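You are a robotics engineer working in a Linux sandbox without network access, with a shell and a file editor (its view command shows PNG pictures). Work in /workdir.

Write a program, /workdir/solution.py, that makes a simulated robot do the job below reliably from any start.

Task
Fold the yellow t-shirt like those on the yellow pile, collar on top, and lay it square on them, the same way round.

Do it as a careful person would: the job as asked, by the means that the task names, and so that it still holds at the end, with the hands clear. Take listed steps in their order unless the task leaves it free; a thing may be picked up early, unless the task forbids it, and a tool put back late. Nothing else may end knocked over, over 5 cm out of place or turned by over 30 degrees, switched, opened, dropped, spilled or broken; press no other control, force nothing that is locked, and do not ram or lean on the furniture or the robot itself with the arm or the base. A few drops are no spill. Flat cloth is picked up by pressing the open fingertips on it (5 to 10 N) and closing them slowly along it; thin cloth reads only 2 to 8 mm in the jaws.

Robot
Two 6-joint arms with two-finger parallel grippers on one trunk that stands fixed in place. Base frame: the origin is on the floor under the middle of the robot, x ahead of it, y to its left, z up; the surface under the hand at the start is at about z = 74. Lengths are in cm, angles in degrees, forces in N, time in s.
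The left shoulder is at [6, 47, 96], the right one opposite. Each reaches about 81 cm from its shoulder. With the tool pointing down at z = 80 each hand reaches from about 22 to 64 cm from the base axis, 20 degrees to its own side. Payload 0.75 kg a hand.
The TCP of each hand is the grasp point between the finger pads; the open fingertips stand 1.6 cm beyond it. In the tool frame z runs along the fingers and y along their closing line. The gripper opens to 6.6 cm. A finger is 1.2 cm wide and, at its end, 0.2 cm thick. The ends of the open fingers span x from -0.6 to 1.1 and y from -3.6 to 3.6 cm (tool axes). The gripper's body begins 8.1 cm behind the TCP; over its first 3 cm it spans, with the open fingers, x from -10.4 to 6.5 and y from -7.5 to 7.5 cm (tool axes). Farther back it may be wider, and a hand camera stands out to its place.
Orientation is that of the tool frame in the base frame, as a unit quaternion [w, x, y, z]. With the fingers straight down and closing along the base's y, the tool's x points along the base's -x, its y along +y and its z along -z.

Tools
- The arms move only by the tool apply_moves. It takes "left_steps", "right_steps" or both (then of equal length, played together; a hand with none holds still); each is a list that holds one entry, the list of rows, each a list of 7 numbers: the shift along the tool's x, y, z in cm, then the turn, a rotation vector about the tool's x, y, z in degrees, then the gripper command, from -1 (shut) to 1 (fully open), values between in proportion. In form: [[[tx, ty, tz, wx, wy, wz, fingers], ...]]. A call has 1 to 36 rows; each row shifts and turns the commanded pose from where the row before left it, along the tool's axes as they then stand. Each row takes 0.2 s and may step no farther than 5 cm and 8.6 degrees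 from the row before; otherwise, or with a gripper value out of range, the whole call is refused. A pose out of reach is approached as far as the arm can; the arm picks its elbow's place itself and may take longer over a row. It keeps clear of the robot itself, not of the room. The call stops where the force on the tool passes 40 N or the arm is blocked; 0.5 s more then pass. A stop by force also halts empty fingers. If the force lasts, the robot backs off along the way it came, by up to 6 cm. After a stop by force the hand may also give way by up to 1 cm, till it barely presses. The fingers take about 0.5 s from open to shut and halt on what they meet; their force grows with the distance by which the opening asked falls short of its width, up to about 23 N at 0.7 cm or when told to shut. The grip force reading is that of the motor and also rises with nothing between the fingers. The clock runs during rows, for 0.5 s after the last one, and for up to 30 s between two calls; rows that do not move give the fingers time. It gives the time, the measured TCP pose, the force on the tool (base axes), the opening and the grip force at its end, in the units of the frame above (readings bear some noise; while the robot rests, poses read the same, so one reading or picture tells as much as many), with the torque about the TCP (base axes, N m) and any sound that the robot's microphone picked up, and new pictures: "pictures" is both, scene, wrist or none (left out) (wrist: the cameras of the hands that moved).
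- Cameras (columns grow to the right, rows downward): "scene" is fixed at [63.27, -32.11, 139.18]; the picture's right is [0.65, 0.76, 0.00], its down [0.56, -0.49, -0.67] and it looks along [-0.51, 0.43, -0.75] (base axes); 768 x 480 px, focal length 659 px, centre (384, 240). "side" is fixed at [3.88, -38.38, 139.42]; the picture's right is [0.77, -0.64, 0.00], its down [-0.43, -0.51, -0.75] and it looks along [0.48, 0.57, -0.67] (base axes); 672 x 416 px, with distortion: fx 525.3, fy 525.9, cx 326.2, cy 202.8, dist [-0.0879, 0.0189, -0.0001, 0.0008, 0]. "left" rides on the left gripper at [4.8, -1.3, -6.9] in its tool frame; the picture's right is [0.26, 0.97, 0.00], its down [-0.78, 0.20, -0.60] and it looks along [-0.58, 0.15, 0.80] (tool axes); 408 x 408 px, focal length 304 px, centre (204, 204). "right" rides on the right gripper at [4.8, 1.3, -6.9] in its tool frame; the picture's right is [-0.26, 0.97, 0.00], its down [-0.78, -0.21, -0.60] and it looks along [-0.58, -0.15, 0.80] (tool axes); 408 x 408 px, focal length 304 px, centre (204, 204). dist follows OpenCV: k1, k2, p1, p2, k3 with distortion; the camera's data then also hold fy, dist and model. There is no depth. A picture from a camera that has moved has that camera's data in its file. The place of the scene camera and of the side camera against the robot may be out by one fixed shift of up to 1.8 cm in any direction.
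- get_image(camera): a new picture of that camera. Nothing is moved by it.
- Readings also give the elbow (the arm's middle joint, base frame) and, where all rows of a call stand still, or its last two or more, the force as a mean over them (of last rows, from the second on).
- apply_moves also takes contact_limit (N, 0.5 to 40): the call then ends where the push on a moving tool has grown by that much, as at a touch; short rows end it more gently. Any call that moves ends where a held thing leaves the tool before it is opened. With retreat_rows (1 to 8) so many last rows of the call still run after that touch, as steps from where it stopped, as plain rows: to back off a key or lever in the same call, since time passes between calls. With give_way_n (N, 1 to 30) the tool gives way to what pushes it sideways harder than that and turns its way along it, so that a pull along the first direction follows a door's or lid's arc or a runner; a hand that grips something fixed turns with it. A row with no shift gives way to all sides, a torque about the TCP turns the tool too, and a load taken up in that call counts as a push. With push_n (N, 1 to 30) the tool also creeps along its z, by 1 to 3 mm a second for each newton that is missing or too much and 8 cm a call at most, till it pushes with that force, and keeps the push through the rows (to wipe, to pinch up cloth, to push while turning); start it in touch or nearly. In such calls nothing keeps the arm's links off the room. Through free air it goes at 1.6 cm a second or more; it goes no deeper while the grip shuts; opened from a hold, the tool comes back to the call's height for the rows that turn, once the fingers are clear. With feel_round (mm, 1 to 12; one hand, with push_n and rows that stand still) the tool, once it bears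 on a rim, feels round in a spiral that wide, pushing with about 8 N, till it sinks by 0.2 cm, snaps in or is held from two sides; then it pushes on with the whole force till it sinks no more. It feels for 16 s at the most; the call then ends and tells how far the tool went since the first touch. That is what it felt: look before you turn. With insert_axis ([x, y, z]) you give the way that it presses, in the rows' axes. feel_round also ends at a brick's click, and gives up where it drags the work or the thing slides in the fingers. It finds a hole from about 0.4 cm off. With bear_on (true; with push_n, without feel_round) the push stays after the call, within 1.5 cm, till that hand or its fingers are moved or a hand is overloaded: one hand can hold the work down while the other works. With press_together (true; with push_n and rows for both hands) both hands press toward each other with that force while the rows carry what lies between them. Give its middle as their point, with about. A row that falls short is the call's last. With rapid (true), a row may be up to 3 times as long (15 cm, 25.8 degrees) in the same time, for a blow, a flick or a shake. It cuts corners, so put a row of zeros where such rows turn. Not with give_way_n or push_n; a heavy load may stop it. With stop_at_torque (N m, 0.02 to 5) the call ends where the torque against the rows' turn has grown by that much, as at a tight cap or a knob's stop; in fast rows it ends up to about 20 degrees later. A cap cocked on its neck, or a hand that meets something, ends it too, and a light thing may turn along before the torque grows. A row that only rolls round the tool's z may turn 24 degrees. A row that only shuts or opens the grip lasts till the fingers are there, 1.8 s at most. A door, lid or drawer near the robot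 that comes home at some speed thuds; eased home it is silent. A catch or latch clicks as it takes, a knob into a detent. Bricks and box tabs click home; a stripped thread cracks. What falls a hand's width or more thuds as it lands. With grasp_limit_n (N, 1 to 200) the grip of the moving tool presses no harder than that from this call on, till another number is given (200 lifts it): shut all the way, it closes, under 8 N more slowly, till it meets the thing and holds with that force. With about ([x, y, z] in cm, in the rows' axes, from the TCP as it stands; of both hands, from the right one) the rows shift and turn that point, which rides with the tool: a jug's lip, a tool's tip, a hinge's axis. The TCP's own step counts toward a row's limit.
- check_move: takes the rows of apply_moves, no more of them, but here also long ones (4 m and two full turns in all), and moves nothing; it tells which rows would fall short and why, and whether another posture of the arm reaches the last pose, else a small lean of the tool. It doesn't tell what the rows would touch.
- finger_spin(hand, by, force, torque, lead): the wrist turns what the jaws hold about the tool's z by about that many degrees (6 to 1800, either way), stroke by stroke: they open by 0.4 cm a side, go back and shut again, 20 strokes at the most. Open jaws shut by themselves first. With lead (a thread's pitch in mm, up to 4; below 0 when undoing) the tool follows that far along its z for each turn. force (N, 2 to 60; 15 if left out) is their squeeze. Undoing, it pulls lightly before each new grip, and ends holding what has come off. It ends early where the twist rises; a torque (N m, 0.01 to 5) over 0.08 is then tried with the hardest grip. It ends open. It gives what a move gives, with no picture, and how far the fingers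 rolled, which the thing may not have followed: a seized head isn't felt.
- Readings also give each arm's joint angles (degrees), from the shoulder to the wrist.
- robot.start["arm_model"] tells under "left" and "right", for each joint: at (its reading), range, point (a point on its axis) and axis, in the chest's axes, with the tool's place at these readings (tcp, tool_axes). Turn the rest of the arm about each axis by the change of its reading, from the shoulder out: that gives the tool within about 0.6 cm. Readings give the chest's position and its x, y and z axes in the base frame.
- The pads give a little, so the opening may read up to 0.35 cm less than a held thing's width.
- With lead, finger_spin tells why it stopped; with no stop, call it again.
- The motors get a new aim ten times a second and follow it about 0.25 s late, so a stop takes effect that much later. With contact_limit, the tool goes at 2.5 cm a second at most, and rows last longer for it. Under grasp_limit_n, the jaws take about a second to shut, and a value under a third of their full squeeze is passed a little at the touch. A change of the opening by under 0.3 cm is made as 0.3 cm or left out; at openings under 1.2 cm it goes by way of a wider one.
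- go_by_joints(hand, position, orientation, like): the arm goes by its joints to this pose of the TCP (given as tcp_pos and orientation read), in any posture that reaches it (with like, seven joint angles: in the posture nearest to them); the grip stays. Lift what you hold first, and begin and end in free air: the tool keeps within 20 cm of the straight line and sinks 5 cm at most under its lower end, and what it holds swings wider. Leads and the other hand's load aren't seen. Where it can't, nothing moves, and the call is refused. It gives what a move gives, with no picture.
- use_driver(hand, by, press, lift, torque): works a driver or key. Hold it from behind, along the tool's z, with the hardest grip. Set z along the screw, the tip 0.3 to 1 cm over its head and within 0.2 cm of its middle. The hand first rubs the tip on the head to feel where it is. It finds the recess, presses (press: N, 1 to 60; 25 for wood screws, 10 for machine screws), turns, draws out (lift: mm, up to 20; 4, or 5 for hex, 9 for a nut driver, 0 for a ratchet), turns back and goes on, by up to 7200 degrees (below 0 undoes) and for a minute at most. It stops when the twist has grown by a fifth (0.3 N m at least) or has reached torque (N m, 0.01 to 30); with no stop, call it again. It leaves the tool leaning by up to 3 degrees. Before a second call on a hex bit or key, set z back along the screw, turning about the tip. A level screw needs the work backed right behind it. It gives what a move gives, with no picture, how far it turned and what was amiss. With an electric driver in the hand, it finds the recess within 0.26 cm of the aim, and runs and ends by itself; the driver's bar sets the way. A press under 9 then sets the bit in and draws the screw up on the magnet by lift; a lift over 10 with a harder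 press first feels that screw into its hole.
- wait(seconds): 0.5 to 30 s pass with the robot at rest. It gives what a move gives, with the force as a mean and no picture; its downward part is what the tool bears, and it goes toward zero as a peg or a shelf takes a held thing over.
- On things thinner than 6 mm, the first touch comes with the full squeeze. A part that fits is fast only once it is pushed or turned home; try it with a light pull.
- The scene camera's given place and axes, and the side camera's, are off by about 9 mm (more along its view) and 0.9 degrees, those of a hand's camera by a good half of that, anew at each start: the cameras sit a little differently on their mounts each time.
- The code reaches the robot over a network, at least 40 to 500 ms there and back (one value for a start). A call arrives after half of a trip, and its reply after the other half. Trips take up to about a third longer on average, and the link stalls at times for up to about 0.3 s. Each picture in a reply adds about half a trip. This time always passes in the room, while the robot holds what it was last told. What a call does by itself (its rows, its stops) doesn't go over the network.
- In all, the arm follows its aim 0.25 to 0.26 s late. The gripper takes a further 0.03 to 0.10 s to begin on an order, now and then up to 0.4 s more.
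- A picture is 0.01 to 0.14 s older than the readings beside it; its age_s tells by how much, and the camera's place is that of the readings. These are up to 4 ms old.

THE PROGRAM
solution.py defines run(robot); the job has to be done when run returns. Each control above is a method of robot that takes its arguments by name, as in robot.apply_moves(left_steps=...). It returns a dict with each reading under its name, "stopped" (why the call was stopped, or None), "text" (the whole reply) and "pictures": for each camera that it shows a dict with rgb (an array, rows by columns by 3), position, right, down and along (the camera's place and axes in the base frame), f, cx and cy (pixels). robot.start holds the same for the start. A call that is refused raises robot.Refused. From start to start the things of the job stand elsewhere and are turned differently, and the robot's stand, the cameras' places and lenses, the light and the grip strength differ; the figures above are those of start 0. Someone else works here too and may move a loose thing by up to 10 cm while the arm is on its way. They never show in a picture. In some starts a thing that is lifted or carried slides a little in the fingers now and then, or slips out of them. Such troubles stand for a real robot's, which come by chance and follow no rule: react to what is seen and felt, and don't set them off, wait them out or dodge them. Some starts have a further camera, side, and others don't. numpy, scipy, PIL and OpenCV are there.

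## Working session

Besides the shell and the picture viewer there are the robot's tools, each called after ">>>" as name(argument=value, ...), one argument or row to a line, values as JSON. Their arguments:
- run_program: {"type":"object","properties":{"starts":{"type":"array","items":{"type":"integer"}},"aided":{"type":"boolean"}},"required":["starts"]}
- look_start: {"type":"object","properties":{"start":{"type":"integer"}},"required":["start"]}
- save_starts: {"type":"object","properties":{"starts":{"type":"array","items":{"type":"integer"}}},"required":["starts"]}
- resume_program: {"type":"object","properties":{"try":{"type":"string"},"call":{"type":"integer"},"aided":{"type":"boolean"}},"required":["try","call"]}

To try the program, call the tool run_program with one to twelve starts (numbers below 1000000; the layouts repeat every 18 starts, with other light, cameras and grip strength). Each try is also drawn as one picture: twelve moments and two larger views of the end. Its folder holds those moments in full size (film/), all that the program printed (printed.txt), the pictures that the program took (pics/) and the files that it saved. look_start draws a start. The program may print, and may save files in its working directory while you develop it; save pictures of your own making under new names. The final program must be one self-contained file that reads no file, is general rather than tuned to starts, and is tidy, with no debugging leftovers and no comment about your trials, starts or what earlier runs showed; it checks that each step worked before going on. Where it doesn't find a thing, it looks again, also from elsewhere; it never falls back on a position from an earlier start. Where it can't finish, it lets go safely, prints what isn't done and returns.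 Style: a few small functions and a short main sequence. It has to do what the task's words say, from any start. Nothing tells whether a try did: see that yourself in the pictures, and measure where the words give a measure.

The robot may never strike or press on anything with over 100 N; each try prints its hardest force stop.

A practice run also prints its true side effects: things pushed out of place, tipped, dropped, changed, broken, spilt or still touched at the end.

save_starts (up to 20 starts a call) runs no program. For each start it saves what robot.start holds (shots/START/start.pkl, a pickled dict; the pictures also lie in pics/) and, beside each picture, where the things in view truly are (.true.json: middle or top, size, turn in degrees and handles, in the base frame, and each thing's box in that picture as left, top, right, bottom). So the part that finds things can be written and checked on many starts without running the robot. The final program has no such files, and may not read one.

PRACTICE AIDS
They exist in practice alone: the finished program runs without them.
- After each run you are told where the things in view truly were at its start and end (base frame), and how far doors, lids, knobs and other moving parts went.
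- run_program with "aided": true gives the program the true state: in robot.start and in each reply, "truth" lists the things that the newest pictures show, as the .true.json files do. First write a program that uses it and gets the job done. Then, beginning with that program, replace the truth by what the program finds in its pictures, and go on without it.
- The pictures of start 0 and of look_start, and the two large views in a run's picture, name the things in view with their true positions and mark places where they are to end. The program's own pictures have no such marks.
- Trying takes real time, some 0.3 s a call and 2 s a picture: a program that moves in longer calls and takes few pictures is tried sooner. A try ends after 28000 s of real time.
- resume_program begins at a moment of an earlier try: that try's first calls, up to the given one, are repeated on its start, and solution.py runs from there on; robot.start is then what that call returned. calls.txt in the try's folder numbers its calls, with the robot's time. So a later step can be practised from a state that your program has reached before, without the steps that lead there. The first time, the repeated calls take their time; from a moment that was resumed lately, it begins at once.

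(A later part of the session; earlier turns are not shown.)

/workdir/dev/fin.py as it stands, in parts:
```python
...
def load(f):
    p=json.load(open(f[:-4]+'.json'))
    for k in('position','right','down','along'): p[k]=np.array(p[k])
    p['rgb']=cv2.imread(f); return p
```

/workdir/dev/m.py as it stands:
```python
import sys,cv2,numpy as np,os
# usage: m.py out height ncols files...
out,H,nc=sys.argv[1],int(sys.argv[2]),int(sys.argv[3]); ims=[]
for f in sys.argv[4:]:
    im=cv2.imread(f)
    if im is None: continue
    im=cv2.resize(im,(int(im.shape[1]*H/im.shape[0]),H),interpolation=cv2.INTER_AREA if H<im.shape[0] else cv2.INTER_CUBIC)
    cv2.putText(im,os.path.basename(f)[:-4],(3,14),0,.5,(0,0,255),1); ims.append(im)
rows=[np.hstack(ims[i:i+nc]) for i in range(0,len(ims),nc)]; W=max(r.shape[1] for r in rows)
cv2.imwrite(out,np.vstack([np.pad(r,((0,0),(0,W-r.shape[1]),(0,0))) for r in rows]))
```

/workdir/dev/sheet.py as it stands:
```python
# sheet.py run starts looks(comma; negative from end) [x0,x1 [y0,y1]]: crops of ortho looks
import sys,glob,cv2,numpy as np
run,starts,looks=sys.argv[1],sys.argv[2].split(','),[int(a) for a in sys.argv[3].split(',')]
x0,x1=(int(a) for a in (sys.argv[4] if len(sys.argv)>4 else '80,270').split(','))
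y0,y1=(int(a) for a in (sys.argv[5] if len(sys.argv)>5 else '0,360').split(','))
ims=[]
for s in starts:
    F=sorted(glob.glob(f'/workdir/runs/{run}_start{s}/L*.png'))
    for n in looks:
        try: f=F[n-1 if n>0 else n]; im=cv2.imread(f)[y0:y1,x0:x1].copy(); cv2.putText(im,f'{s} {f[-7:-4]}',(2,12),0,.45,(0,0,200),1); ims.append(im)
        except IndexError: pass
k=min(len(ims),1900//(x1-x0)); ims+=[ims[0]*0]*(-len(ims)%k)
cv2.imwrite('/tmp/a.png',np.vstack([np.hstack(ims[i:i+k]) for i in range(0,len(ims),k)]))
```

```bash
cd /workdir && grep -n "SPOTS\|def turn_cloth" -A1 dev/main_015.py | head -30; python3 dev/sheet.py 018 26,31,25 5,6,7,-4,-3,-2,-1 60,330 0,360; grep -hE 'ACROSS|PINCH|SNAP|PILE d' runs/018_start26/log.txt runs/018_start31/log.txt | cut -c1-190
```

```text
420:def turn_cloth(arms, shirt, goal, spots):
421-    """Press two hands on the cloth at two of its own points and slide it from one frame to another."""
--
441:SPOTS, STRIP_SPOTS, HALF, STRIP_Y = (5.5 + 8j, 37 - 8.5j), (16 - 1.5j, 36 + 1j), 8.7, 13
442-OPENING, LEANS = 0, {-1: -10, 1: 28}
--
627:    turn_cloth(arms, shirt, goal, SPOTS)
628-    shape = eyes.cloth(centre)
--
637:    turn_cloth(arms, Frame(strip.world(-length / 2), strip.direction), goal, STRIP_SPOTS)
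638-    shape = eyes.cloth(goal.world(length / 2))
PINCH {'l': 0.32, 'r': 0.34}
PINCH {'l': 0.31, 'r': 0.27}
ACROSS 46.6-1.9j 11.8 w 17.9
PINCH {'l': 0.68, 'r': 0.44}
PINCH {'r': 0.46}
PINCH {'r': 0.61}
PILE docked 32.3-4.2j 7.5
ACROSS 57.5-0.6j 7.5 w 17.9
PINCH {'l': 0.32, 'r': 0.7}
PINCH {'l': 0.65}
SNAP 83 [([65.1, 0.8, 74.2], [[50.2, 7.7, 75.6], [52.3, -2.8, 74.4], [56.3, 5.9, 75.1], [55.5, -3.6, 74.1]]), ([32.2, -3.4], -82.0), ([33.2, -3.5], -82.0)]
SNAP 84 [([50.0, -1.5, 74.2], [[46.2, 7.4, 77.0], [45.7, -4.4, 77.2], [44.0, 3.5, 78.2], [45.3, -4.8, 78.2]]), ([32.2, -3.4], -82.0), ([33.2, -3.5], -82.0)]
SNAP 85 [([43.2, -3.1, 78.5], [[41.4, 5.1, 78.9], [38.1, -5.8, 79.4], [36.0, 2.2, 79.7], [36.8, -6.2, 79.5]]), ([32.2, -3.4], -82.0), ([33.2, -3.5], -82.0)]
SNAP 86 [([40.5, -3.5, 78.7], [[39.1, 4.6, 79.1], [35.8, -6.4, 79.4], [33.6, 1.7, 79.9], [34.4, -6.7, 79.4]]), ([32.2, -3.4], -82.0), ([33.2, -3.5], -82.0)]
PINCH {'l': 0.31, 'r': 0.34}
PINCH {'l': 0.28, 'r': 0.34}
ACROSS 46.3-1.5j 11.7 w 18.0
PINCH {'l': 0.64, 'r': 0.62}
PILE docked 30.7-5.0j 8.5
ACROSS 55.8+0.4j 10.0 w 17.8
PINCH {'l': 0.22, 'r': 0.2}
PINCH {'l': 0.28, 'r': 0.28}
PINCH {'l': 0.31, 'r': 0.36}
PINCH {'l': 0.39, 'r': 0.22}
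SNAP 76 [([64.4, 0.9, 74.2], [[50.2, 5.2, 74.2], [47.9, -5.9, 74.8], [54.9, 5.6, 75.4], [54.7, -2.9, 74.2]]), ([30.9, -4.8], -80.0), ([30.9, -5.0], -80.0)]
SNAP 77 [([48.8, -3.4, 74.2], [[45.6, 4.1, 75.6], [47.6, -9.5, 75.6], [43.0, 1.8, 78.8], [44.2, -4.9, 77.6]]), ([30.9, -4.8], -80.0), ([30.9, -5.0], -80.0)]
SNAP 78 [([43.7, -4.5, 77.5], [[41.7, 1.9, 79.4], [42.6, -10.6, 79.1], [36.7, 0.4, 80.1], [38.0, -6.2, 78.9]]), ([30.9, -4.8], -80.0), ([30.9, -5.0], -80.0)]
SNAP 79 [([40.4, -5.4, 78.7], [[37.9, 1.2, 80.1], [38.8, -11.5, 79.5], [33.1, -0.2, 79.9], [34.5, -6.9, 78.7]]), ([30.9, -4.8], -80.0), ([30.9, -5.0], -80.0)]
```

View /tmp/a.png

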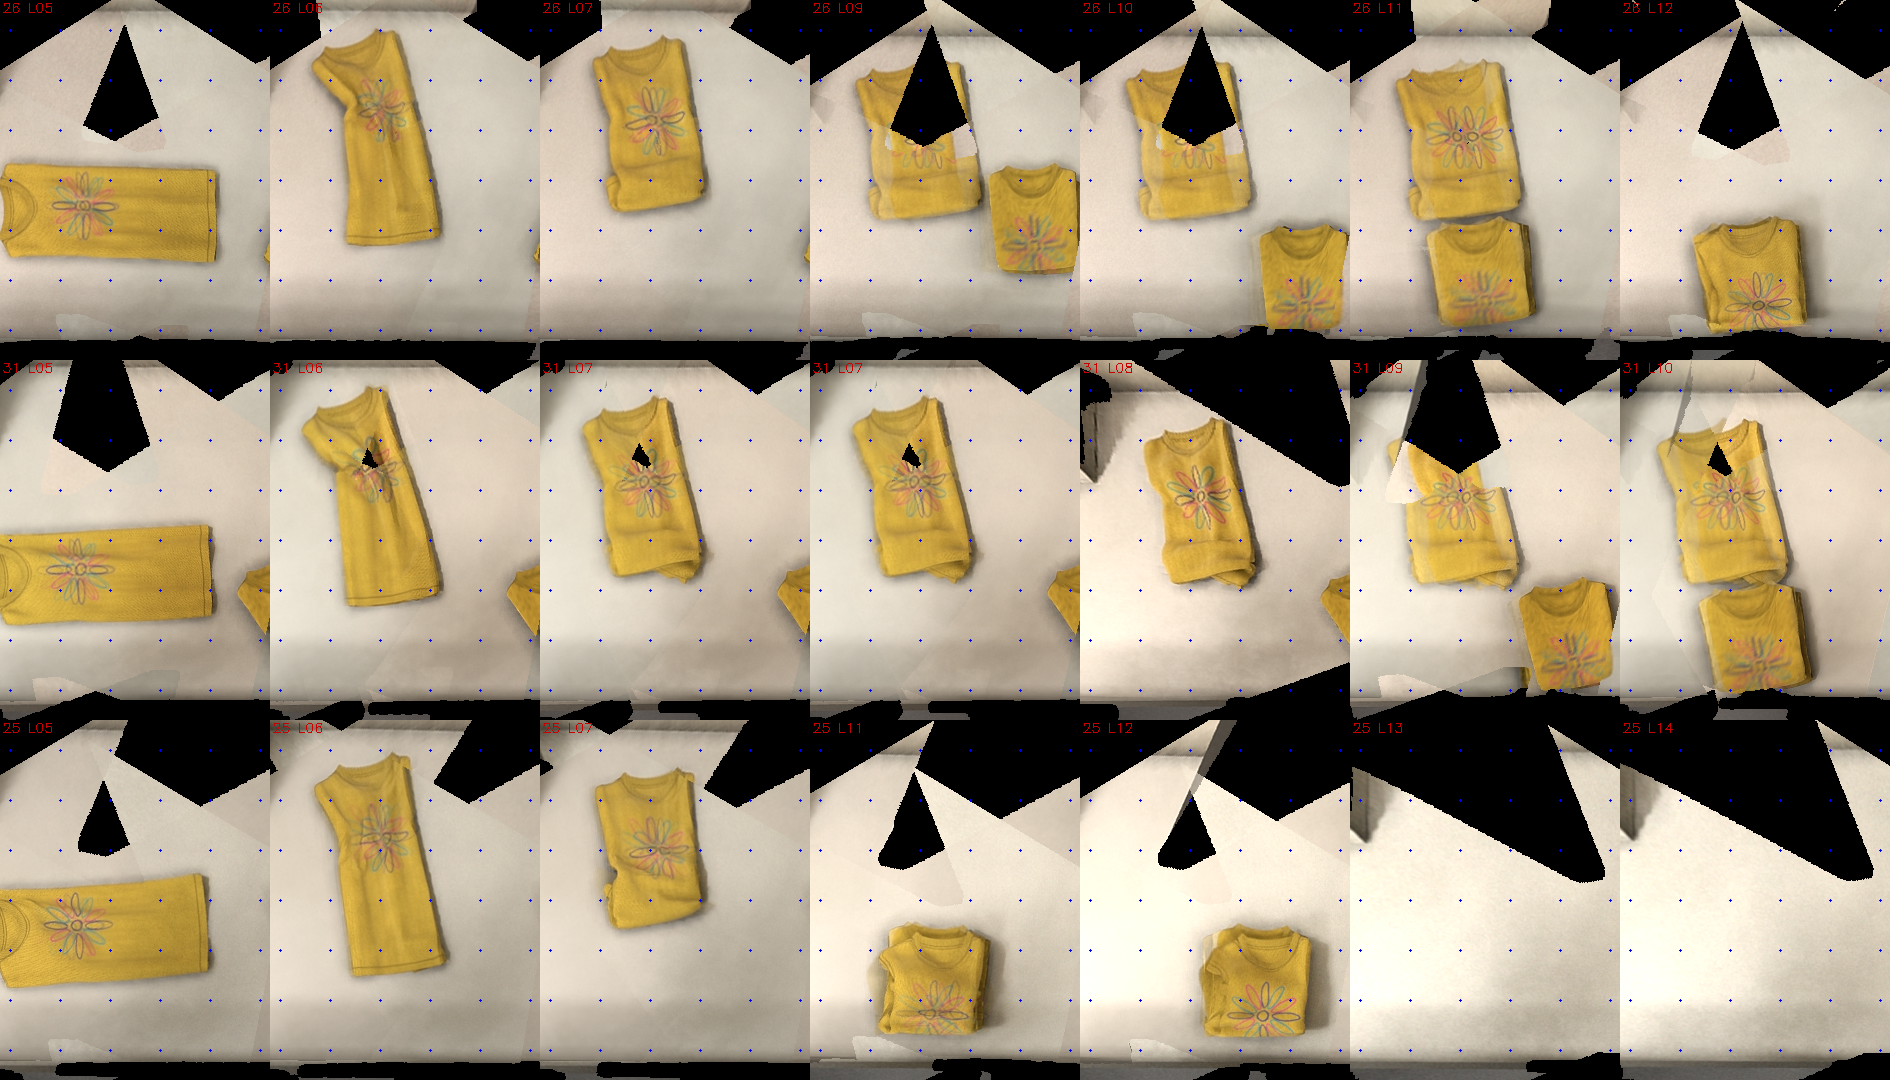

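```bash
cd /workdir && ls -d runs/*_start4 runs/*_start11 runs/*_start22 runs/*_start29 2>/dev/null; python3 dev/m.py /tmp/a.png 330 3 shots/4/pics/*scene.png shots/11/pics/*scene.png shots/22/pics/*scene.png shots/29/pics/*scene.png shots/0/pics/*scene.png shots/6/pics/*scene.png; cat dev/fake.py
```

```text
runs/009_start4
import pickle,json,glob,sys,numpy as np,importlib.util,os,copy
from scipy.spatial.transform import Rotation as Rot
class Fake:
    class Refused(Exception): pass
    def __init__(s,n):
        s.start=pickle.load(open(f'/workdir/shots/{n}/start.pkl','rb'))
        s.start['truth']=json.load(open(f'/workdir/shots/{n}/pics/000_scene.true.json'))['things']
        s.st=dict(s.start)
    def apply_moves(s,left_steps=None,right_steps=None,**kw):
        d=dict(s.st)
        for h,rows in(('left',left_steps),('right',right_steps)):
            if not rows: continue
            q=d[h+'_orientation']; R=Rot.from_quat([*q[1:],q[0]]); p=np.array(d[h+'_tcp_pos'])
            assert len(rows[0])<=36
            for r in rows[0]:
                assert np.linalg.norm(r[:3])<=5 and np.linalg.norm(r[3:6])<=8.6 and abs(r[6])<=1,r
                p=p+R.apply(r[:3]); R=R*Rot.from_rotvec(r[3:6],degrees=True)
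            q=R.as_quat(); d[h+'_orientation']=[q[3],*q[:3]]; d[h+'_tcp_pos']=list(p); n=len(rows[0])
        d['time_s']+=n*.2+.5; s.st=d; return d
    def get_image(s,camera): return s.st
if __name__=='__main__':
    sp=importlib.util.spec_from_file_location('s','/workdir/solution.py'); m=importlib.util.module_from_spec(sp); sp.loader.exec_module(m)
    os.chdir('/tmp')
    for n in sys.argv[1:]: m.run(Fake(int(n)))
```

View /tmp/a.png

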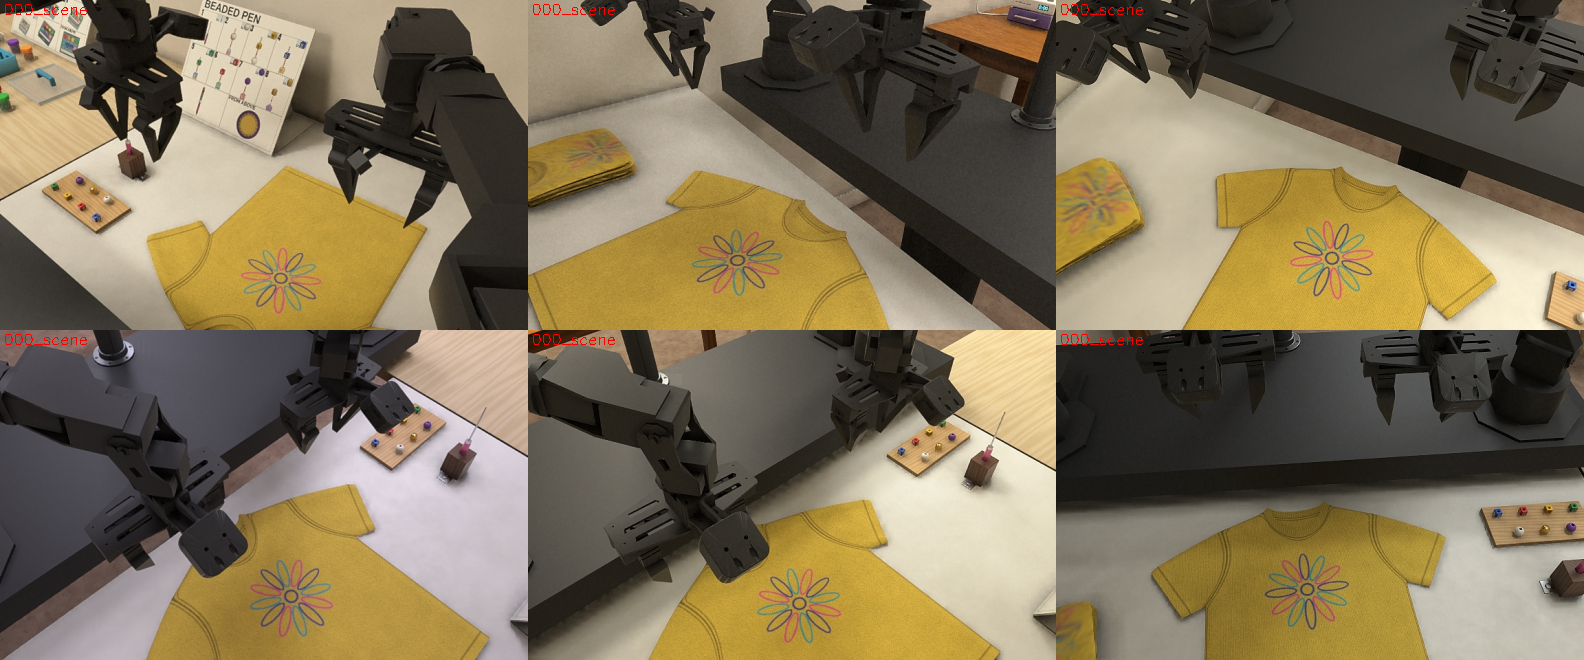

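```bash
cd /workdir && cat > /tmp/o.py <<'E'
import cv2,numpy as np,json,glob
out=[]
for s in (11,22,6,12):
    f=glob.glob(f'/workdir/shots/{s}/pics/*scene.png')[0]; d=json.load(open(f[:-4]+'.json')); im=cv2.imread(f)
    k=8; X,Y=np.meshgrid(np.arange(45,8,-1/k),np.arange(20,-35,-1/k),indexing='ij')
    q=(np.stack([X,Y,X*0+74],-1)-d['position'])@np.array([d['right'],d['down'],d['along']]).T
    o=cv2.remap(im,(d['cx']+d['f']*q[...,0]/q[...,2]).astype('f'),(d['cy']+d['f']*q[...,1]/q[...,2]).astype('f'),cv2.INTER_LINEAR)
    for x in range(10,45,5): cv2.line(o,(0,(45-x)*k),(30,(45-x)*k),(0,0,255)); cv2.line(o,(200,(45-x)*k),(215,(45-x)*k),(0,0,255)); cv2.putText(o,str(x),(32,(45-x)*k+4),0,.4,(0,0,255))
    out.append(o)
cv2.imwrite('/tmp/a.png',np.hstack(out))
E
python3 /tmp/o.py
```

```text
(no output)
```

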